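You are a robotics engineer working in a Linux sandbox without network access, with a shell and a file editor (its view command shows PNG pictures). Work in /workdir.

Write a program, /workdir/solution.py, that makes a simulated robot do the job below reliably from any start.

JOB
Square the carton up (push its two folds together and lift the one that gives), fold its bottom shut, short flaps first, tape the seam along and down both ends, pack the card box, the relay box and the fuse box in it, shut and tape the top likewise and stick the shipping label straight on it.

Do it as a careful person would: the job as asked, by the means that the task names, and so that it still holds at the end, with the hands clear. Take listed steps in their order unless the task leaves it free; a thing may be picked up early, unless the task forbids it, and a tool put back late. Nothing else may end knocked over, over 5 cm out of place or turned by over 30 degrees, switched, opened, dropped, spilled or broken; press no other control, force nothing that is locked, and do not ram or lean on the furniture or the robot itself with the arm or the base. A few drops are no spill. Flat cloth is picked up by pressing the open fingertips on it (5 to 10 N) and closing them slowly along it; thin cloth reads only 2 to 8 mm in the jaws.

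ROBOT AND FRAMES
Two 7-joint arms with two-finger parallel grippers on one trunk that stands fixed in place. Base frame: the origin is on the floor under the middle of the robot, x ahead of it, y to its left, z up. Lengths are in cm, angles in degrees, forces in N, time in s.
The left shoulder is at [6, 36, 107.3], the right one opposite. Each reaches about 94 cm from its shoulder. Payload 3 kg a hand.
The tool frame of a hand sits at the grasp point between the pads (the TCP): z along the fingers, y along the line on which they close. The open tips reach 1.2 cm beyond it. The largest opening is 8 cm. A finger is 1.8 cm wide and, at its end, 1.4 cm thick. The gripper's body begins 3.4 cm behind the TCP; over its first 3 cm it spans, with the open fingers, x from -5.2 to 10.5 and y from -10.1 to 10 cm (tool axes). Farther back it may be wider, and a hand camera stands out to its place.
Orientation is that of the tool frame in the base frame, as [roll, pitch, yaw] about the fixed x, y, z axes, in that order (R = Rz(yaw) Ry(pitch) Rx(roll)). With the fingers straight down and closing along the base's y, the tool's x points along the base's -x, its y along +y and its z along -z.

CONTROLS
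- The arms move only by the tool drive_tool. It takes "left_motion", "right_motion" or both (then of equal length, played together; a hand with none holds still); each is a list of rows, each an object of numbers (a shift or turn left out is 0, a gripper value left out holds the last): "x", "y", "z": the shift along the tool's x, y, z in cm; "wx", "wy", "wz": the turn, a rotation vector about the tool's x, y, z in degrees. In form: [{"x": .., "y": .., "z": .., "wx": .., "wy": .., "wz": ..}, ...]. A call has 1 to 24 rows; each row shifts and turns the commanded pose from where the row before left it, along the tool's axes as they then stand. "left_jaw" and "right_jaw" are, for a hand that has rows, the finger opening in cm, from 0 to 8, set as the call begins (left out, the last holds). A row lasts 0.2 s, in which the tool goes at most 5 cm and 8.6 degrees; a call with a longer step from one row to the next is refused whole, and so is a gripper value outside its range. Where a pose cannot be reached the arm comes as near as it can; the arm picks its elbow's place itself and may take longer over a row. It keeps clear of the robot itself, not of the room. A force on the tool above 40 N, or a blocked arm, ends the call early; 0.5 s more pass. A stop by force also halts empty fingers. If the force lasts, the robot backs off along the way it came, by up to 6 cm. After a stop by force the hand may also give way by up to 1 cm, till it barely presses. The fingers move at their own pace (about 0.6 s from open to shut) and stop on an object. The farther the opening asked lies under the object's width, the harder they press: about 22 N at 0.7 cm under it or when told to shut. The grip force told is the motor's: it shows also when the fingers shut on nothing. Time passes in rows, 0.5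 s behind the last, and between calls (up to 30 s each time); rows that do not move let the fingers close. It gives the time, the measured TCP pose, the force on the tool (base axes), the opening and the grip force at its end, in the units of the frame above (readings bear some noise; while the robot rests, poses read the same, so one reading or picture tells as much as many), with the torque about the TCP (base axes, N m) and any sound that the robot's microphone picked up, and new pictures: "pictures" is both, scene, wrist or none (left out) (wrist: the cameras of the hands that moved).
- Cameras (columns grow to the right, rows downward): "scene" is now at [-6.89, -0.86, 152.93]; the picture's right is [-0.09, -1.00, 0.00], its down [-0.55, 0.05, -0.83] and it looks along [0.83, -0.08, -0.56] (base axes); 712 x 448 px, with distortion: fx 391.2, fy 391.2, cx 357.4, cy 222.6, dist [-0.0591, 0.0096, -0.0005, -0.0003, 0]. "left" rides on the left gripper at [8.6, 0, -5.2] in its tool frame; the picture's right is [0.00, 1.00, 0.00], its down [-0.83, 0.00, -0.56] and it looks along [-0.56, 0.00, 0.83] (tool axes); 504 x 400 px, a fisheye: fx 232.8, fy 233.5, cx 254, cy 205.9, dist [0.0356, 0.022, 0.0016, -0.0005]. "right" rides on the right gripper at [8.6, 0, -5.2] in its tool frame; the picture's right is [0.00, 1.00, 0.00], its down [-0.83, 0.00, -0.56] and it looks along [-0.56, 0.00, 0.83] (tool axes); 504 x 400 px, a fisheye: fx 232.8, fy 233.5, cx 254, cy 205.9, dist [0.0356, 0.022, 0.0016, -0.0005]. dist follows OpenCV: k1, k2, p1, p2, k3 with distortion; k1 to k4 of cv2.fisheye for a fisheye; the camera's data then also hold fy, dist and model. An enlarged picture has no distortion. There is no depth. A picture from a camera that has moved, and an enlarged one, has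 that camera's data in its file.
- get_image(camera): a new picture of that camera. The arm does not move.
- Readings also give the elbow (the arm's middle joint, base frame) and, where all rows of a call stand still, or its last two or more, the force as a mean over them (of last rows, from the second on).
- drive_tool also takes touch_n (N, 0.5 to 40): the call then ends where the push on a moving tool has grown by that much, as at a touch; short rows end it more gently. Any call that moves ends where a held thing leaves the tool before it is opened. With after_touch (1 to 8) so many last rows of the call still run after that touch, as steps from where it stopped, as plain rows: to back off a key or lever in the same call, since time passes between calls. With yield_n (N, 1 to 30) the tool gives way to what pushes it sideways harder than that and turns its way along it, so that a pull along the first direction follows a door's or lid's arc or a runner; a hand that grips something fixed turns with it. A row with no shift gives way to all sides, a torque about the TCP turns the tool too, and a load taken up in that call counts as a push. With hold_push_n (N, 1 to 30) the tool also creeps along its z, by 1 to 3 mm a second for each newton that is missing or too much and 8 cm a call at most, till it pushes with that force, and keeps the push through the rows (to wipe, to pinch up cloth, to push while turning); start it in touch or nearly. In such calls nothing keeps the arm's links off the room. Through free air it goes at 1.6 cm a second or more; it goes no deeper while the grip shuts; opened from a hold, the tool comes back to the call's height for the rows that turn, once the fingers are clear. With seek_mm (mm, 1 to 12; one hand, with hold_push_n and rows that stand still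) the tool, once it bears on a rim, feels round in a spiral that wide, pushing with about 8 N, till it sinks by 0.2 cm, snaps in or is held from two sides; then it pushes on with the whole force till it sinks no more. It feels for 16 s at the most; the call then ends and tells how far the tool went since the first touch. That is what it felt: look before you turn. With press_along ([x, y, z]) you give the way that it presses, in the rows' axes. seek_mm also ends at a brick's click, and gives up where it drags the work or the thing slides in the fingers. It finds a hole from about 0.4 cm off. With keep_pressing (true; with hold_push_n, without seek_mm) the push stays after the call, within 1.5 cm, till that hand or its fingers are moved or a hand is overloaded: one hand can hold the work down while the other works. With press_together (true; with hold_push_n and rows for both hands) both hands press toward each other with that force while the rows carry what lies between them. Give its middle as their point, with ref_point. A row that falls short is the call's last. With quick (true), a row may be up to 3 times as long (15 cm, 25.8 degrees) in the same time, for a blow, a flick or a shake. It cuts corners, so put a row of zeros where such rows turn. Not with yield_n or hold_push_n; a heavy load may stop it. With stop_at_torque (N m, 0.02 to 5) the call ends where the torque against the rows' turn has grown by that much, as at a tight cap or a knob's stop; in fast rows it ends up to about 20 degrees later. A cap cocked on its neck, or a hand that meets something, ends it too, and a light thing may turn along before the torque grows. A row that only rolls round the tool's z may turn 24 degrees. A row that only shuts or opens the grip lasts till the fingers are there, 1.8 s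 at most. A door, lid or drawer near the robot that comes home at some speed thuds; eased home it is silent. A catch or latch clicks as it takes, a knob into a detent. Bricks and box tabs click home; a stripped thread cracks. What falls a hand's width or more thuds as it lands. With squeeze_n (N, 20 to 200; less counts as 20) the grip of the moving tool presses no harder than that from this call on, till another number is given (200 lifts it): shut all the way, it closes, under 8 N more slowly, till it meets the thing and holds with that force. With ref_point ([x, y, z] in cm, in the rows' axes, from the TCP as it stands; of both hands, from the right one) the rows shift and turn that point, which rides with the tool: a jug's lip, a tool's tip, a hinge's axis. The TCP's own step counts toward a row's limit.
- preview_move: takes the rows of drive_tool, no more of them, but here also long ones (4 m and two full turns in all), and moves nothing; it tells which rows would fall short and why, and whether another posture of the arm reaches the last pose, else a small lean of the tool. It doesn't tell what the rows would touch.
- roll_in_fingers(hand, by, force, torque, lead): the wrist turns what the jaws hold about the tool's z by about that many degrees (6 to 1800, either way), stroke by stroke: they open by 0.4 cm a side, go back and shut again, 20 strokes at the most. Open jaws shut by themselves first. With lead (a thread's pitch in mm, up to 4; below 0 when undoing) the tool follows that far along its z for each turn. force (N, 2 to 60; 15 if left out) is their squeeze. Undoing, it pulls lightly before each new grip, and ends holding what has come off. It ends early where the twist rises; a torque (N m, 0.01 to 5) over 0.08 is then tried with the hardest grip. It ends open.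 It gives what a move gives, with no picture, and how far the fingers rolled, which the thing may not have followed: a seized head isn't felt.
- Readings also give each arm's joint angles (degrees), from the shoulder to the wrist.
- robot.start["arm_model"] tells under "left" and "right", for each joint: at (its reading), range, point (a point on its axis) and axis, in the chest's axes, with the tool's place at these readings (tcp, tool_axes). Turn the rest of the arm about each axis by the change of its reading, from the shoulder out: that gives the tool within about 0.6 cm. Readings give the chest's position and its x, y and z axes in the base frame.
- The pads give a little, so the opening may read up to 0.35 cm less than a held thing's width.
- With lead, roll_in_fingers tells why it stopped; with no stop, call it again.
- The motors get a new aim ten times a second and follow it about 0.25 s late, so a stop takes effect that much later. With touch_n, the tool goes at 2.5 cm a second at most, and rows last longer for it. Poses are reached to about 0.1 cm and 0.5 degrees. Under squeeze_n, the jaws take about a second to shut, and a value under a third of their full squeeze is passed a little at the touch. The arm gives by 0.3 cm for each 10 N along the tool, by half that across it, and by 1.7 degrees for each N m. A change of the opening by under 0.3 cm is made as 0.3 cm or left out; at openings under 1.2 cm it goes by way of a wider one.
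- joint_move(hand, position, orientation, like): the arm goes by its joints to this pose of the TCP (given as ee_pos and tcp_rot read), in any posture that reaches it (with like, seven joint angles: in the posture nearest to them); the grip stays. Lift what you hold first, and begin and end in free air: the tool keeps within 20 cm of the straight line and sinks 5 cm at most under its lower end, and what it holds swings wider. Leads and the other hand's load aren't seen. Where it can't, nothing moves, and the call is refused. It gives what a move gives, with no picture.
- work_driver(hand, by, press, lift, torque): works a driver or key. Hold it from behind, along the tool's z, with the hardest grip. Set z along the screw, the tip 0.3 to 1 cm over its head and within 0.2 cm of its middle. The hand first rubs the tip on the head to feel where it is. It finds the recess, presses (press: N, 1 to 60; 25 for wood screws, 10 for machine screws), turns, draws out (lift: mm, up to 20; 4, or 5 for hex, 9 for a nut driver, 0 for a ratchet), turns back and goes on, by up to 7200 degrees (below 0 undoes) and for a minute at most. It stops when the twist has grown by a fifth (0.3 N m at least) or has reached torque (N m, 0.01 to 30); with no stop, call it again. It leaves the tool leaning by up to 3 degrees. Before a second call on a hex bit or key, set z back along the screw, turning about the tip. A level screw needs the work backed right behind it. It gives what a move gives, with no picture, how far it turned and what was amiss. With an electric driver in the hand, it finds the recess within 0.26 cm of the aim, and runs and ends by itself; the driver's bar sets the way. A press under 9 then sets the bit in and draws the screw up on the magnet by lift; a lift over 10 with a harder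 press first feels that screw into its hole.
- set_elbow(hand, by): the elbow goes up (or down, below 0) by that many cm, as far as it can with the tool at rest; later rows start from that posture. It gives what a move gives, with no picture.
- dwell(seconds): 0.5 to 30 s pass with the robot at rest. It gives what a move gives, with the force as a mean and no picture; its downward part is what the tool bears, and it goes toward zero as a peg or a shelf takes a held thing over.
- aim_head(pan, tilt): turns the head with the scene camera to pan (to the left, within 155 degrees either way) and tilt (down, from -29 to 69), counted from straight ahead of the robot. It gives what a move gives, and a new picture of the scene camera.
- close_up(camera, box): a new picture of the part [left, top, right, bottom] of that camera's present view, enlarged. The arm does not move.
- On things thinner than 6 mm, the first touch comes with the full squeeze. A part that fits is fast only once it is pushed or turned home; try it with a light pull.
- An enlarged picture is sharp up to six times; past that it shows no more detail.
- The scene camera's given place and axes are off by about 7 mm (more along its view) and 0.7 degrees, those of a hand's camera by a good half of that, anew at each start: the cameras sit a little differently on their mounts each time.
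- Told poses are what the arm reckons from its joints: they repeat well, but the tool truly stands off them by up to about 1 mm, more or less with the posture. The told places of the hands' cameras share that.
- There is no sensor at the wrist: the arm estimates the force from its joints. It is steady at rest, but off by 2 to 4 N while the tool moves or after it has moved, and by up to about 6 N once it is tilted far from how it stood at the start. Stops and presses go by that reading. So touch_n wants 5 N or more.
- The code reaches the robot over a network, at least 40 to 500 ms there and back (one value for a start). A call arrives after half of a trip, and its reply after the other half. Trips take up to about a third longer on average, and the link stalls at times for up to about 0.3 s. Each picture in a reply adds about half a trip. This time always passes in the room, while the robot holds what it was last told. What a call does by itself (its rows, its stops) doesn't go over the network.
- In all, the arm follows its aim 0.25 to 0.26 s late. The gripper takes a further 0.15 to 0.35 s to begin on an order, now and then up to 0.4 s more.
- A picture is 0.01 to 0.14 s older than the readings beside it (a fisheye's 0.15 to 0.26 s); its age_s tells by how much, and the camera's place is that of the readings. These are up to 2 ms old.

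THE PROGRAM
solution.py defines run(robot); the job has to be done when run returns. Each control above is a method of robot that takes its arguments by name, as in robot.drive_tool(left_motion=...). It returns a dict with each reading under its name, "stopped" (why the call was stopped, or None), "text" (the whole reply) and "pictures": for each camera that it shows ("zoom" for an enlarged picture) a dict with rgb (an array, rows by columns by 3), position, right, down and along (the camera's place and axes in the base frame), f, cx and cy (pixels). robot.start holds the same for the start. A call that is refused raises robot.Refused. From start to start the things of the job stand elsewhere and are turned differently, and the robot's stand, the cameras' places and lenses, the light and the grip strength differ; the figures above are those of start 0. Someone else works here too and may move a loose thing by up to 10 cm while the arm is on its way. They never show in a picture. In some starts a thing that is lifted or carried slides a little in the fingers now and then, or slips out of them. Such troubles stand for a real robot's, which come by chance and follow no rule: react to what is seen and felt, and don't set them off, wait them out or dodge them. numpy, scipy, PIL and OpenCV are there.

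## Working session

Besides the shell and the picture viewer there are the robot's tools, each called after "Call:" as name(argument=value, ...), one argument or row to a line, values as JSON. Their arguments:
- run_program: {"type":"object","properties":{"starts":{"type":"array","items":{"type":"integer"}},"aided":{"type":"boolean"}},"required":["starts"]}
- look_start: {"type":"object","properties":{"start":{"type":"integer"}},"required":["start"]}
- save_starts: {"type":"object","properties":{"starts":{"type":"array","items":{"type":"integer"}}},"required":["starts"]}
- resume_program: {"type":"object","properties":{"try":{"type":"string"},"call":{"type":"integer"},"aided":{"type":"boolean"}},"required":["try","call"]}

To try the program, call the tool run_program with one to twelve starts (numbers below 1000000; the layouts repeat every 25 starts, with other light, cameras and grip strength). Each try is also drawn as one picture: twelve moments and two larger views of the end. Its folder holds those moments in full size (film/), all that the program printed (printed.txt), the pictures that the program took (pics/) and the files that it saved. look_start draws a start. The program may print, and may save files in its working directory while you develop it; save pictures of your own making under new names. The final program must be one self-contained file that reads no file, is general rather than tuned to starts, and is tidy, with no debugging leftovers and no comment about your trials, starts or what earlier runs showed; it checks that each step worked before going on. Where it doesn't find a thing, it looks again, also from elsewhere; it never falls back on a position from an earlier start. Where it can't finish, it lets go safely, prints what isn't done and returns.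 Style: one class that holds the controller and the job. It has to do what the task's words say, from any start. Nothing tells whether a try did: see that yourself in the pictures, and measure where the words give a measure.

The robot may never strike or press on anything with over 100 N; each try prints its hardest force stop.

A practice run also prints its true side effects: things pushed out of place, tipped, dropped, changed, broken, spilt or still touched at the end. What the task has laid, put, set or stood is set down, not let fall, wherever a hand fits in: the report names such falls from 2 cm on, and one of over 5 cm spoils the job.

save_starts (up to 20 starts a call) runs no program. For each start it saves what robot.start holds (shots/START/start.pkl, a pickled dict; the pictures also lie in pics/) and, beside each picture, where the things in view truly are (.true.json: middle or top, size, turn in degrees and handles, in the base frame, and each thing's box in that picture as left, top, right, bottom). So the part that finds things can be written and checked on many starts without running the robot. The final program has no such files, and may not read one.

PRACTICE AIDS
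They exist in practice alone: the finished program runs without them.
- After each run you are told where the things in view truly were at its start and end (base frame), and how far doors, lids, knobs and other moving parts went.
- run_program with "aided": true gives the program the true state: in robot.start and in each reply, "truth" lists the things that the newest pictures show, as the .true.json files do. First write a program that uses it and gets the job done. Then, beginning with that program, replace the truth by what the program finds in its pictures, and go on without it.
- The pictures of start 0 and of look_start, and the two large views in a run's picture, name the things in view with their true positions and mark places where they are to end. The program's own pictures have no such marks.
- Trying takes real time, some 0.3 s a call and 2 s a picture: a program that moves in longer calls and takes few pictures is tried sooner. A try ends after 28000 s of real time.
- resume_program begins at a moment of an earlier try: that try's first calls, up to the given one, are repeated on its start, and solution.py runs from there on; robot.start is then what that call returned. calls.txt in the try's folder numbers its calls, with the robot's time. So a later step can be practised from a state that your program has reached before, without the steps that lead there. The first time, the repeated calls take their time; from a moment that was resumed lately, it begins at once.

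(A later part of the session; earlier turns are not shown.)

```bash
cd /workdir && cat src/c_vis.py src/d_ctl.py
```

```text
# ---------------------------------------------------------------- vision

def ramp(x, low, high):
    return np.clip((x - low) / (high - low), 0, 1)


def likeness(rgb, colour):
    """How much each pixel has the named colour, from 0 to 1. The table's grey is (1, 1, 1) in rgb."""
    r, g, b = np.moveaxis(rgb, -1, 0)
    light, warm, red = (r + g + b) / 3, (r - b) / (r + b + 0.15), (r - g) / (r + g + 0.15)
    if colour == 'brown':
        return ramp(warm, 0.02, 0.21)
    if colour == 'black':
        return ramp(np.log(b + 0.01), 0, -1.0) * np.maximum(ramp(red, 0.09, 0.06), ramp(r, 0.5, 0.4))
    if colour == 'white':
        return ramp(light, 1.0, 1.8)
    if colour == 'yellow':
        return ramp(warm - 2.2 * np.maximum(red, 0), 0.02, 0.3)
    if colour == 'orange':
        return ramp(red, 0.02, 0.17)
    return ramp(red - 0.4 * np.maximum(warm, 0), 0.02, 0.2)


def eye_of(view, mounts):
    """The camera's place and axes, corrected by what is known of its mounting error."""
    error = mounts[view['camera']]
    return view['position'] + view['axes'] @ error[:3], turned(view['axes'], error[3:])


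def pixels(view, mounts, points):
    eye, axes = eye_of(view, mounts)
    x, y, z = np.moveaxis((points - eye) @ axes, -1, 0)
    k = view.get('dist')
    if view.get('model') == 'fisheye':
        r = np.hypot(x, y) + 1e-9
        t = np.arctan2(r, z)
        gain = t * (1 + k[0] * t ** 2 + k[1] * t ** 4 + k[2] * t ** 6 + k[3] * t ** 8) / r
        a, b = x * gain, y * gain
    else:
        a, b = x / np.maximum(z, 1e-3), y / np.maximum(z, 1e-3)
        if k is not None:
            r2 = np.minimum(a * a + b * b, 3)
            gain = 1 + k[0] * r2 + k[1] * r2 ** 2 + k[4] * r2 ** 3
            a, b = (a * gain + 2 * k[2] * a * b + k[3] * (r2 + 2 * a * a),
                    b * gain + 2 * k[3] * a * b + k[2] * (r2 + 2 * b * b))
    return view['f'] * a + view['cx'], view.get('fy', view['f']) * b + view['cy']


def colours_at(view, mounts, points):
    """The picture's colours at a two-dimensional array of points; NaN where it doesn't show them."""
    u, v = (np.float32(np.clip(c, -9, 9999)) for c in pixels(view, mounts, points))
    return cv2.remap(view['image'], u, v, cv2.INTER_LINEAR, borderValue=(np.nan,) * 3)


def floor_plan(corner, counts, step):
    x, y = np.indices(counts) * step
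    return np.dstack([corner[0] + x, corner[1] + y, x * 0 + TABLE])


def table_grey(view, mounts, cast=None):
    """The table's colour in a picture; cast is that colour in an earlier one of the same camera."""
    rgb = colours_at(view, mounts, floor_plan((57, -80), (57, 154), 0.7)).reshape(-1, 3)
    rgb = rgb[rgb.sum(1) > 120]
    grey, slack = (np.ones(3), 0.16) if cast is None else (cast, 0.07)
    for _ in range(4):
        r, g, b = (rgb / grey).T
        near = abs(r - b) < slack * (r + b)
        if slack < 0.1:
            near &= abs(np.log(g + 1e-3)) < 0.45
        if near.sum() < 30:
            break
        grey, slack = np.median(rgb[near], 0), 0.07
    return grey


def search(view, mounts, shapes, zone, yaws, hidden=()):
    """Roughly, the pose (x, y, yaw) within zone at which the outlines of shapes(pose) best hold their colours."""
    eye, step, rim = eye_of(view, mounts)[0], 0.4, 3
    pose, score = vec(np.mean(zone[0]), np.mean(zone[1]), 0), -1
    cube = np.array([(*corner, 1) for corner in itertools.product((-1, 1), repeat=3)]).T
    for _ in range(3):
        matches = 0
        for i, (_, colour) in enumerate(shapes(pose)):
            rays = np.array([np.moveaxis(shapes(vec(*pose[:2], yaw))[i][0] @ cube, 1, 2) for yaw in yaws]) - eye
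            shadows = (eye + rays * (TABLE - eye[2]) / rays[..., 2:])[..., :2] - pose[:2]
            low = shadows.min((0, 1, 2)) - (rim + 1) * step
            size = np.int32((shadows.max((0, 1, 2)) - low) / step) + rim + 2
            plan = floor_plan(np.array(zone)[:, 0] + low, np.int32(np.ptp(zone, axis=1) / step) + size, step)
            seen = np.float32(np.nan_to_num(likeness(colours_at(view, mounts, plan), colour), nan=0.1))
            seen[pierced(hidden, eye, plan.reshape(-1, 3)).reshape(seen.shape)] = 0.1
            patterns = []
            for shadow in np.int32((shadows - low)[..., ::-1] / step * 16):
                inside = np.zeros(size, np.uint8)
                for corners in shadow:
                    cv2.fillConvexPoly(inside, cv2.convexHull(corners), 1, shift=4)
                ring = cv2.dilate(inside, np.ones((3, 3), np.uint8), iterations=rim) - inside
                patterns.append(np.float32(inside / inside.sum() - ring / ring.sum()))
            matches = matches + np.array([cv2.matchTemplate(seen, p, cv2.TM_CCORR) for p in patterns])
        turn, row, column = np.unravel_index(matches.argmax(), matches.shape)
        pose, score = vec(zone[0][0] + row * step, zone[1][0] + column * step, yaws[turn]), matches.max() / (i + 1)
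    return pose, score


def outline(view, mounts, parts, colour, reach, hidden=()):
    """Looks for the colour's edge within reach of the parts' outline.

    Returns the outline's points where it is found (as cuboid number and place), the normals
    of the planes of sight through the edge in the camera's axes, and how many points were tried.
    """
    eye, axes = eye_of(view, mounts)
    number, place, axis = edge_points(parts, 0.5)
    points, tangent = points_of(parts, number, place), parts[number, :, axis]
    normal = unit(np.cross(tangent, points - eye))
    ahead, behind = (pierced(parts, eye, points + side * 0.01 * normal) for side in (1, -1))
    normal[ahead] *= -1
    keep = (ahead != behind) & ~pierced(parts, eye, points + 0.8 * normal) & ~pierced(hidden, eye, points)
    number, place, points, tangent, normal = (a[keep] for a in (number, place, points, tangent, normal))
    if not keep.any():
        return number, place, normal, 0
    pixel = np.linalg.norm(points - eye, axis=1).mean() / view['f']
    step, flank = max(pixel / 2, reach / 16), 6
    count = int(reach / step) + 2
    offsets = step * (np.arange(2 * (count + flank)) - count - flank + 0.5)
    profile = likeness(colours_at(view, mounts, points[:, None] + normal[:, None] * offsets[:, None]), colour)
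    shown = np.isfinite(profile).all(1)
    total = np.pad(np.cumsum(np.nan_to_num(profile), 1), ((0, 0), (1, 0)))
    drop = (2 * total[:, flank:-flank] - total[:, :-2 * flank] - total[:, 2 * flank:]) / flank
    best = drop.argmax(1)
    a, b, c = (drop[np.arange(len(best)), np.clip(best + i, 0, 2 * count)] for i in (-1, 0, 1))
    found = shown & (b > 0.2) & (best > 0) & (best < 2 * count)
    offset = step * (best - count + 0.5 * (a - c) / np.minimum(a - 2 * b + c, -1e-6))
    planes = unit(np.cross(tangent, points + normal * offset[:, None] - eye)) @ axes
    return number[found], place[found], planes[found], shown.sum()


def refine(views, mounts, shapes, start, slack, reaches, hidden=()):
    """Fits numbers to the outlines in the views.

    shapes(numbers) gives a list of (parts, colour); mounts may be a function of the numbers too.
    slack is how far each number may be from its start. Returns the numbers and the share of the
    outline that agrees with the pictures.
    """
    mounts_of = mounts if callable(mounts) else lambda _: mounts
    start, slack = np.array(start, float), np.array(slack, float)
    numbers, share = start, 0.0
    for reach in reaches:
        edges = [(view, i, outline(view, mounts_of(numbers), parts, colour, reach, hidden))
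                 for view in views for i, (parts, colour) in enumerate(shapes(numbers))]

        def misses(trial):
            models, rows = shapes(trial), []
            for view, i, (number, place, planes, _) in edges:
                eye, axes = eye_of(view, mounts_of(trial))
                rows.append(((points_of(models[i][0], number, place) - eye) @ axes * planes).sum(1))
            return np.concatenate(rows)

        def costs(trial):
            miss = misses(trial) / (0.25 * reach)
            return np.concatenate([0.5 * np.sign(miss) * np.sqrt(np.log1p(miss ** 2)), (trial - start) / slack])

        numbers = least_squares(costs, numbers, x_scale=slack, max_nfev=12, ftol=1e-3).x
        share = (abs(misses(numbers)) < 0.25).sum() / max(sum(edge[2][3] for edge in edges), 30)
    return numbers, share



# ---------------------------------------------------------------- the robot at work

class Packer:
    """Drives the two arms through the job. A step that goes wrong raises RuntimeError."""

    def __init__(self, robot):
        self.robot, self.reading, self.heard = robot, robot.start, ''
        self.aim = {hand: self.pose(hand) for hand in HANDS}
        self.mounts = {camera: np.zeros(6) for camera in (LEFT, RIGHT, 'scene')}
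        self.grey, self.head = {}, None
        self.things = {}                # x, y and yaw of what stands on the table
        self.rim = None                 # the height of the carton's upper hinges, once it stands
        self.angles = vec(2, 0, 0, 0, 0)    # the angle between its walls, and those of its upper flaps
        self.rest = {}                  # each hand's force reading before it began to press
        self.front = self.left_edge = self.bench = self.gun_home = None

    # ------------------------------------------------------------ moving

    def pose(self, hand):
        turn = Rotation.from_euler('xyz', self.reading[hand + '_tcp_rot'], degrees=True)
        return vec(*self.reading[hand + '_ee_pos']), turn.as_matrix()

    def force(self, hand):
        return vec(*self.reading[hand + '_ft_force'])

    def opening(self, hand):
        return self.reading[hand + '_grip_width']

    def holds(self, hand):
        return self.reading[hand + '_finger_force'] > 5 and self.opening(hand) > 1

    def call(self, control, **arguments):
        reply = getattr(self.robot, control)(**arguments)
        if 'left_ee_pos' in reply:
            self.reading = reply
        self.heard += ' '.join(line for line in reply['text'].split('\n') if 'heard:' in line)
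        return reply

    def move(self, ways, frame=(0, 0, 0), step=4.0, turn=8.0, jaws=None, touch=None, **extras):
        """Takes the hands together through their lists of poses, which are given in frame.

        With touch, a push of that size ends the move. Returns whether the move came to its end.
        """
        tracks = {hand: [self.aim[hand]] for hand in ways}
        for goals in zip(*ways.values()):
            legs = {hand: (tracks[hand][-1], within(frame, goal)) for hand, goal in zip(ways, goals)}
            count = int(max(max(np.linalg.norm(a[0] - b[0]) / step, np.linalg.norm(turn_between(a[1], b[1])) / turn)
                            for a, b in legs.values())) + 1
            for hand, (a, b) in legs.items():
                tracks[hand] += [between(a, b, (i + 1) / count) for i in range(count)]
        for first in range(0, len(tracks[hand]) - 1, 24):
            arguments = dict(extras, touch_n=touch) if touch else dict(extras)
            for hand, track in tracks.items():
                part = track[first:first + 25]
                rows = [map(float, (*(b[0] - a[0]) @ a[1], *turn_between(a[1], b[1]))) for a, b in zip(part, part[1:])]
                arguments[hand + '_motion'] = [dict(zip(('x', 'y', 'z', 'wx', 'wy', 'wz'), row)) for row in rows]
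                if jaws is not None:
                    arguments[hand + '_jaw'] = float(jaws)
                self.aim[hand] = part[-1]
            stopped = self.call('drive_tool', **arguments)['stopped']
            for hand in tracks:
                lag = np.linalg.norm(self.aim[hand][0] - self.pose(hand)[0]) - 0.06 * np.linalg.norm(self.force(hand))
                if stopped or lag > 0.5 or f'{hand} hand out of reach' in self.reading['text']:
                    self.aim[hand] = self.pose(hand)
                if lag > 3 and not stopped:
                    raise RuntimeError(f'the {hand} hand fell short')
            if stopped and not (touch and 'force' in stopped):
                raise RuntimeError(stopped)
            if stopped:
                return False
        return True

    def together(self, way, **options):
        return self.move({hand: way(hand) for hand in HANDS}, **options)

    def lift(self, hand, by, **options):
        return self.move({hand: [raised(self.aim[hand], by)]}, **options)

    def grip(self, hand, opening, force=200):
        self.move({hand: [self.aim[hand]] * 5}, jaws=opening, squeeze_n=force)

    def aloft(self, hand, pose):
        """The pose lifted clear of all that is on the table, and drawn in as far as the arm's reach needs."""
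        ceiling = max(100, skeleton(self.carton(vec(0, 0, 0)))[:, 2].max() + 9)
        place = vec(*pose[0][:2], max(pose[0][2], ceiling))
        while stretch(hand, (place, pose[1])) > 0.98:
            place -= unit(from_shoulder(hand, place) * (1, 1, 0))
        return place, pose[1]

    def swing(self, hand, pose):
        """Goes to the pose by the joints, into the arm's usual posture. Returns False if the arm finds no way."""
        try:
            self.call('joint_move', hand=hand, position=pose[0].tolist(), like=vec(*usual_posture(hand, pose)).tolist(),
                      orientation=Rotation.from_matrix(pose[1]).as_euler('xyz', degrees=True).tolist())
        except self.robot.Refused:
            return False
        if self.reading['stopped']:
            self.aim[hand] = self.pose(hand)
            raise RuntimeError(self.reading['stopped'])
        self.aim[hand] = pose
        return True

    def reach(self, hand, pose, jaws=None):
        """Goes up, over and down to the pose."""
        up, over = self.aloft(hand, self.aim[hand]), self.aloft(hand, pose)
        if up[0][2] > self.aim[hand][0][2] + 0.5:
            self.move({hand: [up]})
        if not self.swing(hand, over):
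            self.swing(hand, ((self.aim[hand][0] + over[0]) / 2, over[1]))
            if not self.swing(hand, over):
                self.move({hand: [over]})
        if jaws is not None or np.linalg.norm(over[0] - pose[0]) > 0.1:
            self.move({hand: [pose]}, jaws=jaws)

    def visit(self, hand, spot):
        pose = self.aloft(hand, (vec(*spot[:3]), rz(spot[3]) @ DOWN))
        if np.linalg.norm(pose[0] - self.aim[hand][0]) > 1:
            self.reach(hand, pose)

    def park(self, *hands):
        for hand in hands or HANDS:
            self.visit(hand, PARK[hand])

    def pressing(self, ways, frame):
        """The mean force with which the hands press along their ways, which are given in frame."""
        return np.mean([(self.rest[hand] - self.force(hand)) @ rz(frame[2]) @ way for hand, way in ways.items()])

    def press(self, ways, pose, frame, force, most, depth=0.0):
        """Moves the hands on by pose(hand, depth) till they press along their ways with the force. Returns that depth."""
        if not depth:
            self.rest = {hand: self.force(hand) for hand in ways}
        while depth < most:
            self.move({hand: [pose(hand, depth)] for hand in ways}, frame, step=0.6)
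            missing = force - self.pressing(ways, frame)
            if missing < 1:
                return depth
            depth += np.clip(missing / 25, 0.1, 0.6)
        raise RuntimeError('the carton is not where it was seen')

    def let_go(self):
        """Sets down what the hands still hold and takes them clear."""
        self.aim = {hand: self.pose(hand) for hand in HANDS}
        if (self.force(LEFT) - self.force(RIGHT))[1] > 14:
            self.together(lambda hand: [raised(self.aim[hand], -12)], step=1, touch=8)
        for hand in filter(self.holds, HANDS):
            self.lift(hand, TABLE - self.aim[hand][0][2], step=1, touch=8)
            self.grip(hand, min(self.opening(hand) + 1.5, 8))
        self.together(lambda hand: [(self.aim[hand][0] - 5 * self.aim[hand][1][:, 2], self.aim[hand][1])], step=1, touch=15)
        self.park()

    # ------------------------------------------------------------ looking

    def view(self, picture, camera):
        axes = np.column_stack([picture['right'], picture['down'], picture['along']])
        image = cv2.GaussianBlur(np.float32(picture['rgb']), (0, 0), 0.7)
        if camera in HANDS:     # leave out the lens's dark rim and the fingers
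            row, column = np.indices(image.shape[:2])
            image[(np.hypot(column - picture['cx'], row - picture['cy']) > 255) | (row > 262)] = np.nan
        view = dict(picture, camera=camera, axes=Rotation.from_matrix(axes).as_matrix(), image=image)
        if camera not in self.grey:
            self.grey[camera] = np.float32(table_grey(view, self.mounts))
        image /= self.grey[camera]
        return view

    def look(self, hand):
        self.call('dwell', seconds=0.5)
        return self.view(self.call('get_image', camera=hand)['pictures'][hand], hand)

    def zoom(self, points):
        """An enlarged picture from the head that shows the points."""
        spots = np.column_stack(pixels(self.head, self.mounts, np.array(points, float)))
        box = np.clip([spots.min(0) - 12, spots.max(0) + 12], 0, self.head['rgb'].shape[1::-1])
        return self.view(self.call('close_up', camera='scene', box=[int(b) for b in box.flat])['pictures']['zoom'], 'scene')

    def carton(self, pose):
        """The carton's parts in its present shape. Five angles after x, y and yaw stand for another shape."""
        corner, *flaps = pose[3:] if len(pose) > 3 else self.angles
        return standing_carton(pose, self.rim, corner, flaps) if self.rim else lying_carton(pose, corner)

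    def shapes(self, name, pose):
        return [(self.carton(pose), 'brown')] if name == 'carton' else shapes_of(name, pose)

    def bulk(self, *but):
        """The parts of everything on the table but the named things."""
        models = {'carton': self.carton, 'label': feeder_parts, 'gun': gun_parts}
        parts = [models[name](pose) if name in models else box_parts(name, pose)
                 for name, pose in self.things.items() if name not in but]
        return np.vstack([np.zeros((0, 3, 4)), *parts])

    def settle(self, name, views, guess):
        """Fits a thing's pose to the views, starting from a guess. Returns whether it is there."""
        if name == 'carton' and self.rim:
            guess = (*guess, *self.angles)
        pose, share = refine(views, self.mounts, lambda trial: self.shapes(name, trial), guess,
                             (3, 3, 15, 2, 4, 4, 4, 4)[:len(guess)], (1.5, 0.6, 0.3), self.bulk(name))
        if share > 0.55:
            self.things[name] = pose[:3]
        return share > 0.55

    def locate(self, name, view):
        *zone, yaws = ZONES[name]
        if name == 'carton' and name in self.things:
            yaws = np.add(yaws, self.things[name][2])
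        pose, score = search(view, self.mounts, lambda trial: self.shapes(name, trial), zone, yaws, self.bulk(name))
        return score > 0.3 and self.settle(name, [view], pose)

    def find(self, name):
        """Looks for a thing with the head: where it was, then all round. Failing that, the hands look."""
        self.park()
        if name in self.things:
            view = self.zoom(np.vstack([skeleton(parts) for parts, _ in self.shapes(name, self.things[name])]))
            if self.settle(name, [view], self.things[name]):
                return
        reach = skeleton(self.shapes(name, vec(0, 0, 0))[0][0])
        corners = [reach + (x, y, 0) for x, y in itertools.product(*ZONES[name][:2])]
        if self.locate(name, self.zoom(np.vstack(corners))):
            return
        for hand, spots in LOOKOUTS.items():
            found = any(self.visit(hand, spot) or self.locate(name, self.look(hand)) for spot in spots)
            self.park(hand)
            if found:
                return
        raise RuntimeError(f'the {name} is not to be seen')

    def stayed(self, name, *hands):
        """A last look from the hands before they close in. Returns False if the thing is elsewhere by now."""
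        before, aims = self.things[name], dict(self.aim)
        seen = self.settle(name, [self.look(hand) for hand in hands], before)
        if not seen:
            self.find(name)
        shift = self.things[name] - before
        same = np.hypot(*shift[:2]) < 1.2 and abs(wrap(shift[2])) < 6
        if same and not seen:
            for hand in hands:
                self.reach(hand, aims[hand])
        return same

    def approach(self, name, poses, jaws):
        """Brings the hands to their poses in a thing's frame, anew if it has been moved. Returns that frame."""
        for _ in range(4):
            for hand, pose in poses.items():
                self.reach(hand, within(self.things[name], pose), jaws)
            if self.stayed(name, *poses):
                return self.things[name]
        raise RuntimeError(f'the {name} does not stay in its place')

    def expect(self, *flaps):
        """Checks that each flap has left its old place and shows at its new angle."""
        old, self.angles = self.angles, vec(90, *flaps)
        self.find('carton')
        before, after = self.carton((*self.things['carton'], *old)), self.carton(self.things['carton'])
        view = self.zoom(skeleton(np.vstack([before, after])))
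        for parts, others, there in ((before, after, False), (after, before, True)):
            for part in parts:
                points = np.vstack([skeleton(part[None] * (size, size, size, 1)) for size in (0.3, 0.55, 0.8)])
                points = points[~pierced(grown(others, 0.5), eye_of(view, self.mounts)[0], points)]
                if len(points) > 12:
                    brown = np.nanmean(likeness(colours_at(view, self.mounts, points[None]), 'brown'))
                    if brown < 0.6 if there else brown > 0.9:
                        raise RuntimeError('a flap is not as it should be')

    def calibrate(self):
        """Learns how the cameras sit on their mounts from seven views of the flat carton."""
        def mounts(numbers):
            return dict(self.mounts, left=numbers[:6], right=numbers[6:12])

        self.park()
        self.head = self.view(self.call('aim_head', pan=-14, tilt=42)['pictures']['scene'], 'scene')
        views = []
        for hand, spots in LOOKOUTS.items():
            for spot in spots:
                self.visit(hand, spot)
                views.append(self.look(hand))
            self.park(hand)
        *zone, yaws = ZONES['carton']
        pose, _ = max((search(view, self.mounts, lambda trial: self.shapes('carton', trial), zone, yaws)
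                       for view in views[::3]), key=lambda result: result[1])
        numbers, share = refine(views, mounts, lambda trial: self.shapes('carton', trial[12:]),
                                (*np.zeros(12), *pose), (*[0.25] * 12, 5, 5, 10), (2, 0.8, 0.4))
        flat = self.shapes('carton', numbers[12:])
        head, head_share = refine([self.zoom(skeleton(flat[0][0]))], lambda trial: {'scene': trial}, lambda _: flat,
                                  np.zeros(6), (0.4, 0.4, 0.7, 0.6, 0.6, 0.6), (6, 3, 1, 0.4))
        if min(share, head_share) < 0.85:
            raise RuntimeError('the pictures of the flat carton do not agree')
        self.mounts, self.things['carton'] = dict(mounts(numbers), scene=head), numbers[12:]

    def survey(self):
        """Finds the table's front and left edges and all things, and chooses the place of work."""
        self.calibrate()
        profile = np.nanmedian(colours_at(self.head, self.mounts, floor_plan((49, -12), (140, 350), 0.1))[..., 1], 1)
        self.front = 49 + 0.1 * np.argmax(profile[:-6] - profile[6:])
        profile = np.nanmedian(colours_at(self.head, self.mounts, floor_plan((60, 24), (300, 280), 0.1))[..., 1], 0)
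        self.left_edge = 23.3 + 0.1 * np.argmin(profile)
        farther = np.clip(self.front - 54.7, 0, 1.5)
        self.bench = vec(67.5 + farther, -20, -6 - 2.7 * farther)
        for name in list(ZONES)[1:]:
            self.find(name)
        self.gun_home = self.things['gun']
```

```bash
cd /workdir && cat src/e_box.py src/f_erect.py src/g_fold.py
```

```text
    # ------------------------------------------------------------ handling the boxes

    def room(self, poses, opening, *but):
        """The least gap between a hand in these poses and the things."""
        others = self.bulk(*but)
        return min(gap(hand_parts(pose, opening), others) for pose in poses)

    def free_opening(self, hand, name, pose, grasp, room):
        """The widest opening with which the hand has room for this grasp of the box at pose, or None."""
        target, width = within(pose, grasp), BOXES[name][1]
        if reachable(hand, target) and reachable(hand, raised(target, 11)):
            for opening in (8, width + 2, width + 0.9):
                if (self.room([raised(target, z) for z in (0, 3, 6)], opening, name) >= room
                        and gap(hand_parts(target, opening), box_parts(name, pose)) > 0.3):
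                    return opening
        return None

    def free_spots(self, name, wanted):
        """Wanted places for a box that leave room for the fingers, from the handiest on."""
        now, others, size = self.things[name], self.bulk(name), vec(*BOXES[name])
        spots = [vec(x, y, now[2] + wrap(yaw - now[2], 180)) for x in np.arange(self.front + 3, 90, 1.5)
                 for y in np.arange(self.left_edge - 3, -12, -1.5) for yaw in (0, 45, 90, 135)]
        for spot in sorted(spots, key=lambda s: np.hypot(*(s - now)[:2]) + abs(s[2] - now[2]) / 30 + max(s[0] - 70, 0)):
            x, y, _ = abs(rz(spot[2])) @ size / 2
            if spot[0] - x > self.front - 1 and spot[1] + y < self.left_edge:
                free = gap(on_table([cuboid(UP, size / 2 + (0, 1.5, 0))], spot), others) > 1.2
                if free and all(wanted(name, spot + (error, error, 0)) for error in (-0.5, 0.5)):
                    yield spot

    def route(self, name, grasp, spot, heights):
        """The poses that take a box to the spot at the lowest of the heights at which it gets by, or None."""
        now, others = self.things[name], self.bulk(name)
        stations = np.linspace(now, spot, int(np.hypot(*(spot - now)[:2]) / 2 + abs(spot[2] - now[2]) / 15) + 2)
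        for height in heights:
            way = [raised(within(station, grasp), height) for station in stations]
            boxes = [placed(box_parts(name, station), height * UP, np.eye(3)) for station in stations[1:]]
            if min(gap(box, others) for box in boxes) > 0.7 and self.room(way[1:], BOXES[name][1], name) > 0.4:
                return way
        return None

    def plan_shift(self, names, wanted, lifted=True):
        """The easiest way to carry, or else drag, one of the boxes to a spot where it is wanted, or None."""
        spots = {name: list(itertools.islice(self.free_spots(name, wanted), 150 if lifted else 25)) for name in names}
        for room, hand, name in itertools.product((0.8, 0.2), HANDS, names):
            now = self.things[name]
            for grasp in box_grasps(name, lifted):
                opening = self.free_opening(hand, name, now, grasp, room)
                for spot in spots[name] if opening else ():
                    twist = wrist_angle(hand, within(spot, grasp)) - wrist_angle(hand, within(now, grasp))
                    if abs(twist) < 150 and self.free_opening(hand, name, spot, grasp, 0.6):
                        heights = (1.5, 4.6, 9, 20) if lifted else (0.3,)
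                        if self.route(name, grasp, spot, heights):
                            return hand, name, grasp, opening, spot, heights
        return None

    def plan_unblocking(self, name):
        """A move that frees a box which can't be lifted where it lies: of a neighbour, or a drag of the box itself."""
        def apart(other, pose):
            return gap(box_parts(other, pose), box_parts(name, self.things[name])) > 5

        def handy(_, pose):
            return any(self.free_opening(LEFT, name, pose, grasp, 1) for grasp in list(box_grasps(name, True))[:2])

        near = [other for other in BOXES if other != name and other in self.things and not apart(other, self.things[other])]
        return (self.plan_shift(near, lambda other, pose: apart(other, pose) and self.out_of_the_way(other, pose))
                or self.plan_shift([name], handy, lifted=False))

    def take(self, hand, name, grasp, opening):
        """Closes the hand on a box. Returns False, with the hand clear, if the box has been moved."""
        self.reach(hand, raised(within(self.things[name], grasp), 6.5), opening)
        if not self.stayed(name, hand):
            return False
        target, width = within(self.things[name], grasp), BOXES[name][1]
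        if self.move({hand: [raised(target, 4), target]}, step=1, touch=8):
            self.grip(hand, width - 1, 20)
            if -0.5 < self.opening(hand) - width < 0.5 + 6 * abs(grasp[1][0, 1]):
                return True
            self.grip(hand, opening)
        self.lift(hand, 11)
        self.find(name)
        return False

    def carry(self, hand, name, grasp, spot, heights):
        """Takes the held box to the spot and sets it down."""
        way = self.route(name, grasp, spot, heights) or [self.aim[hand]]
        self.move({hand: way + [raised(within(spot, grasp), heights[0])]}, step=2.5)
        self.move({hand: [raised(within(spot, grasp), -0.1)]}, step=0.8, touch=8)
        self.things[name] = spot
        self.grip(hand, min(self.opening(hand) + 1.1, 8))
        self.lift(hand, 11, step=2.5)

    def shift(self, names, wanted):
        """Moves those of the boxes that aren't where they are wanted(name, pose)."""
        for _ in range(3 * len(names) + 3):
            astray = [name for name in names if not wanted(name, self.things[name])]
            if not astray:
                return
            plan = self.plan_shift(astray, wanted) or next(filter(None, map(self.plan_unblocking, astray)), None)
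            if not plan:
                raise RuntimeError(f'there is no way to move the {astray[0]}')
            hand, name, grasp, opening, spot, heights = plan
            self.park(RIGHT if hand == LEFT else LEFT)
            if self.take(hand, name, grasp, opening):
                self.carry(hand, name, grasp, spot, heights)
                self.stayed(name, hand)
        raise RuntimeError('a box does not stay where it is needed')
    # ------------------------------------------------------------ erecting the carton

    def flat_goal(self):
        return vec(self.front + 8.5, -16, 0)

    def out_of_the_way(self, name, pose):
        """Whether a box leaves room for the carton and for the left hand that works on it."""
        goal = self.flat_goal()
        lane = on_table([cuboid((0, 22, 2), (3.5, 13, 2)), cuboid((1, 0, 2), (14, 18, 2))], goal)
        fold = on_table([cuboid((-3, HALF_L, 2), (11, 1.5, 2))], self.things['carton'])
        return gap(box_parts(name, pose), np.vstack([lane, fold])) > 1.5

    def slide_flat(self):
        """Clamps the flat carton between the closed fingertips and slides it within easy reach."""
        def fingertips(hand, inward, z=TABLE + 0.3):
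            return at_fold(hand, offset, inward + BOARD * (abs(offset) > HALF_H), z, roll=15)

        def merit(x, hand):
            pose = at_fold(hand, x, -1, TABLE + 0.3, roll=15)
            poses = [within(flat, pose) for flat in np.linspace(self.things['carton'], goal, 4)]
            return min(self.room(poses, 0, 'carton'), 1) - abs(x) / 20 - 50 * max(stretch(hand, poses[0]) - 0.99, 0)

        goal = self.flat_goal()
        offset = max((0, -3, 3, -8, 8, -11), key=lambda x: min(merit(x, hand) for hand in HANDS))
        for hand in HANDS:
            self.reach(hand, within(self.things['carton'], fingertips(hand, -1, TABLE + 11)), 0)
        if not self.stayed('carton', *HANDS):
            return
        flat = self.things['carton']
        self.together(lambda hand: [fingertips(hand, -1, TABLE + 4)], frame=flat, step=2.5)
        if self.together(lambda hand: [fingertips(hand, -1)], frame=flat, step=1, touch=8):
            inward = self.press(INWARD, fingertips, flat, 10, 1.5)
            way = np.linspace(flat, goal, 8)
            self.together(lambda hand: [within(station, fingertips(hand, inward)) for station in way], step=1.2, turn=3)
            self.together(lambda hand: [fingertips(hand, -1)], frame=goal, step=1)
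            self.things['carton'] = goal
        self.together(lambda hand: [raised(self.aim[hand], 11)], step=2.5)

    def prepare_flat(self):
        """Makes room, brings the flat carton to its place and leaves the hands over its folds."""
        for _ in range(6):
            self.shift(list(BOXES), self.out_of_the_way)
            if (abs(self.things['carton'] - self.flat_goal()) > (1.5, 2, 4)).any():
                self.slide_flat()
                continue
            for hand in HANDS:
                self.reach(hand, within(self.things['carton'], at_fold(hand, 0, -1, TABLE + 11)), 5)
            if self.stayed('carton', *HANDS):
                return
        raise RuntimeError('the flat carton does not come to its place')

    def square_up(self):
        """Pushes the two folds together, lifts the right one, which gives, and swings it over the top."""
        def low(hand, inward):
            return at_fold(hand, 0, inward, TABLE + (0.3 if hand == LEFT else 0.8))

        def swung(hand, angle):
            if hand == LEFT:
                tilt, back = np.interp(angle, (45, 75), (8, 20)), np.interp(angle, (30, 60, 88, 102), (0, 0.4, 0.8, 13))
                return at_fold(hand, 0, -back, TABLE + 0.3 + 0.015 * tilt + np.interp(angle, (88, 102), (0, 5)), tilt)
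            radius = 2 * HALF_W - np.interp(angle, (22, 45, 80, 100), (0, 0.3, 0.3, 0.6))
            return at_fold(hand, 0, 2 * HALF_W - radius * cos(angle) - BOARD * sin(angle),
                           TABLE + BOARD * (1 - cos(angle)) + radius * sin(angle))

        for push in (24, 28, 32):
            self.prepare_flat()
            flat = self.things['carton']
            self.together(lambda hand: [raised(low(hand, -1), 4)], frame=flat, step=2.5)
            if not self.together(lambda hand: [low(hand, -1)], frame=flat, step=1, touch=8):
                raise RuntimeError('something lies beside the folds')
            self.press(INWARD, low, flat, push, 3)
            self.lift(RIGHT, 3, step=0.3)
            self.together(lambda hand: [swung(hand, angle) for angle in range(18, 103, 7)], frame=flat, step=1.2)
            # Folded card springs back: bend it on to its stop, then let it come back slowly.
            self.move({RIGHT: [swung(RIGHT, angle) for angle in (109, 116, 123)]}, flat, step=1.2)
            self.move({RIGHT: [swung(RIGHT, angle) for angle in (130, 137, 144)]}, flat, step=0.5, touch=12)
            self.move({RIGHT: [swung(RIGHT, angle) for angle in range(123, 66, -7)]}, flat, step=0.5, touch=10)
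            self.lift(RIGHT, 6, step=1.5)
            self.park()
            view = self.zoom(skeleton(lying_carton(flat, 60)))
            numbers, share = refine([view], self.mounts, lambda trial: [(lying_carton(trial, trial[3]), 'brown')],
                                    (*flat, 75), (3, 3, 10, 20), (3, 1.2, 0.5), self.bulk('carton'))
            if share > 0.6 and numbers[3] > 58:
                self.things['carton'], self.angles[0] = numbers[:3], numbers[3]
                return
            self.find('carton')
        raise RuntimeError('the carton does not open')

    def hands_beside(self, pose, jaws, margin):
        """Brings both hands to pose(hand, inward) in the carton's frame, a little short of its walls."""
        for _ in range(4):
            carton = self.things['carton']
            for hand in HANDS:
                self.reach(hand, self.aloft(hand, (within(carton, pose(hand, -9))[0], leaning(hand, 0))), jaws)
            if self.stayed('carton', *HANDS):
                carton = self.things['carton']
                self.together(lambda hand: [raised(pose(hand, -margin - 1), 16), raised(pose(hand, -margin), 6)], frame=carton)
                if self.together(lambda hand: [pose(hand, -margin)], frame=carton, step=1, touch=10):
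                    return carton
                self.together(lambda hand: [raised(self.aim[hand], 16)], step=2)
        raise RuntimeError('the hands do not get beside the carton')

    def hoist(self, held, frame):
        """Clamps the carton between the hands and lifts it off the table. Returns how far in they press."""
        inward = max(self.press(INWARD, held, frame, 12, 2.5), 0.6)
        self.together(lambda hand: [held(hand, inward), raised(held(hand, inward), 4)], frame=frame, step=1)
        return self.press(INWARD, lambda hand, depth: raised(held(hand, depth), 4), frame, 12, inward + 1.2, inward)

    def set_down(self, held, inward, frame):
        """Lowers the clamped carton till the hands are at held(hand, inward), and takes them away."""
        if self.pressing(INWARD, frame) < 4:
            raise RuntimeError('the carton has left the hands')
        self.together(lambda hand: [raised(held(hand, inward), 2)], frame=frame, step=2)
        self.together(lambda hand: [held(hand, inward)], frame=frame, step=0.4)
        self.together(lambda hand: [held(hand, -3)], frame=frame, step=0.7)
        self.together(lambda hand: [raised(held(hand, -7.5), 21)], frame=frame)

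    def stand_up(self):
        """Squeezes the tube square between both hands and stands it on its top flaps."""
        def held(hand, inward, z=TABLE + 11.2, roll=-90, y=-11.2 * cos(self.angles[0]) / sin(self.angles[0])):
            return sideways(hand, vec(0, y, z), roll, HALF_L + BOARD - inward)

        if not self.rim:
            inward = self.hoist(held, self.hands_beside(held, np.interp(self.angles[0], (60, 72), (4, 7)), 4))
            goal = vec(min(self.front + 12.8, 70.5) + 2.35, self.bench[1], 0)
            self.together(lambda hand: [held(hand, inward, TABLE + 22, roll, 0) for roll in range(-90, 1, 15)],
                          frame=goal, step=2, turn=6)
            self.set_down(lambda hand, depth: held(hand, depth, TABLE + 13.5, 0, 0), inward, goal)
            self.things['carton'], self.rim, self.angles[0] = moved(goal, -2.35, 0, 90), BOTTOM_RIM, 90
        self.find('carton')


    # ------------------------------------------------------------ folding the bottom

    def fold_short_flaps(self):
        """Folds both short flaps far past flat with the inner fingers, since they spring back by nearly half."""
        def fork(hand, inward, up):
            place = vec(SIDE[hand] * (HALF_L + 5.5 - inward), 0, BOTTOM_RIM - BOARD + up + TIP)
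            return place, rz(-90) @ DOWN

        carton = self.approach('carton', {hand: fork(hand, -5, 14) for hand in HANDS}, 8)
        for way in (((-3, 6.5), (2, 6), (3, 3.5), (3.3, -3.6), (2, -3.6)), ((3.3, -3.6), (3.3, 5), (0, 14))):
            self.together(lambda hand: [fork(hand, *station) for station in way], frame=carton, step=1)
        self.expect(0, 90, 0, 90)

    def spin(self):
        """Turns the carton by a long flap till its seam points away from the robot."""
        grasp = vec(0, -HALF_W - BOARD / 2, BOTTOM_RIM + FLAP - 1.3), DOWN
        carton = self.approach('carton', {RIGHT: raised(grasp, 6)}, 4)
        self.move({RIGHT: [grasp]}, carton, step=1.5)
        self.grip(RIGHT, 0)
        self.move({RIGHT: [within(station, grasp) for station in np.linspace(carton, self.bench, 18)]}, turn=6)
        self.things['carton'] = self.bench
        self.grip(RIGHT, 4)
        self.lift(RIGHT, 6)
        self.find('carton')
        if (abs(self.things['carton'] - self.bench) > (2, 3, 8)).any():
            raise RuntimeError('the carton has not followed the hand')

    def fold_long_flaps(self):
        """Presses both long flaps flat, so that they stay about half shut."""
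        def pushing(hand, angle):
            return on_flap(hand, BOTTOM_RIM, angle, 35, 0, 5.5)

        carton = self.approach('carton', {hand: raised(pushing(hand, -50), 10) for hand in HANDS}, 6)
        for angles in (range(-50, 96, 13), (95,), range(80, -11, -15)):
            self.together(lambda hand: [pushing(hand, angle) for angle in angles], frame=carton, step=1.5)
        self.expect(45, 90, 45, 90)
```

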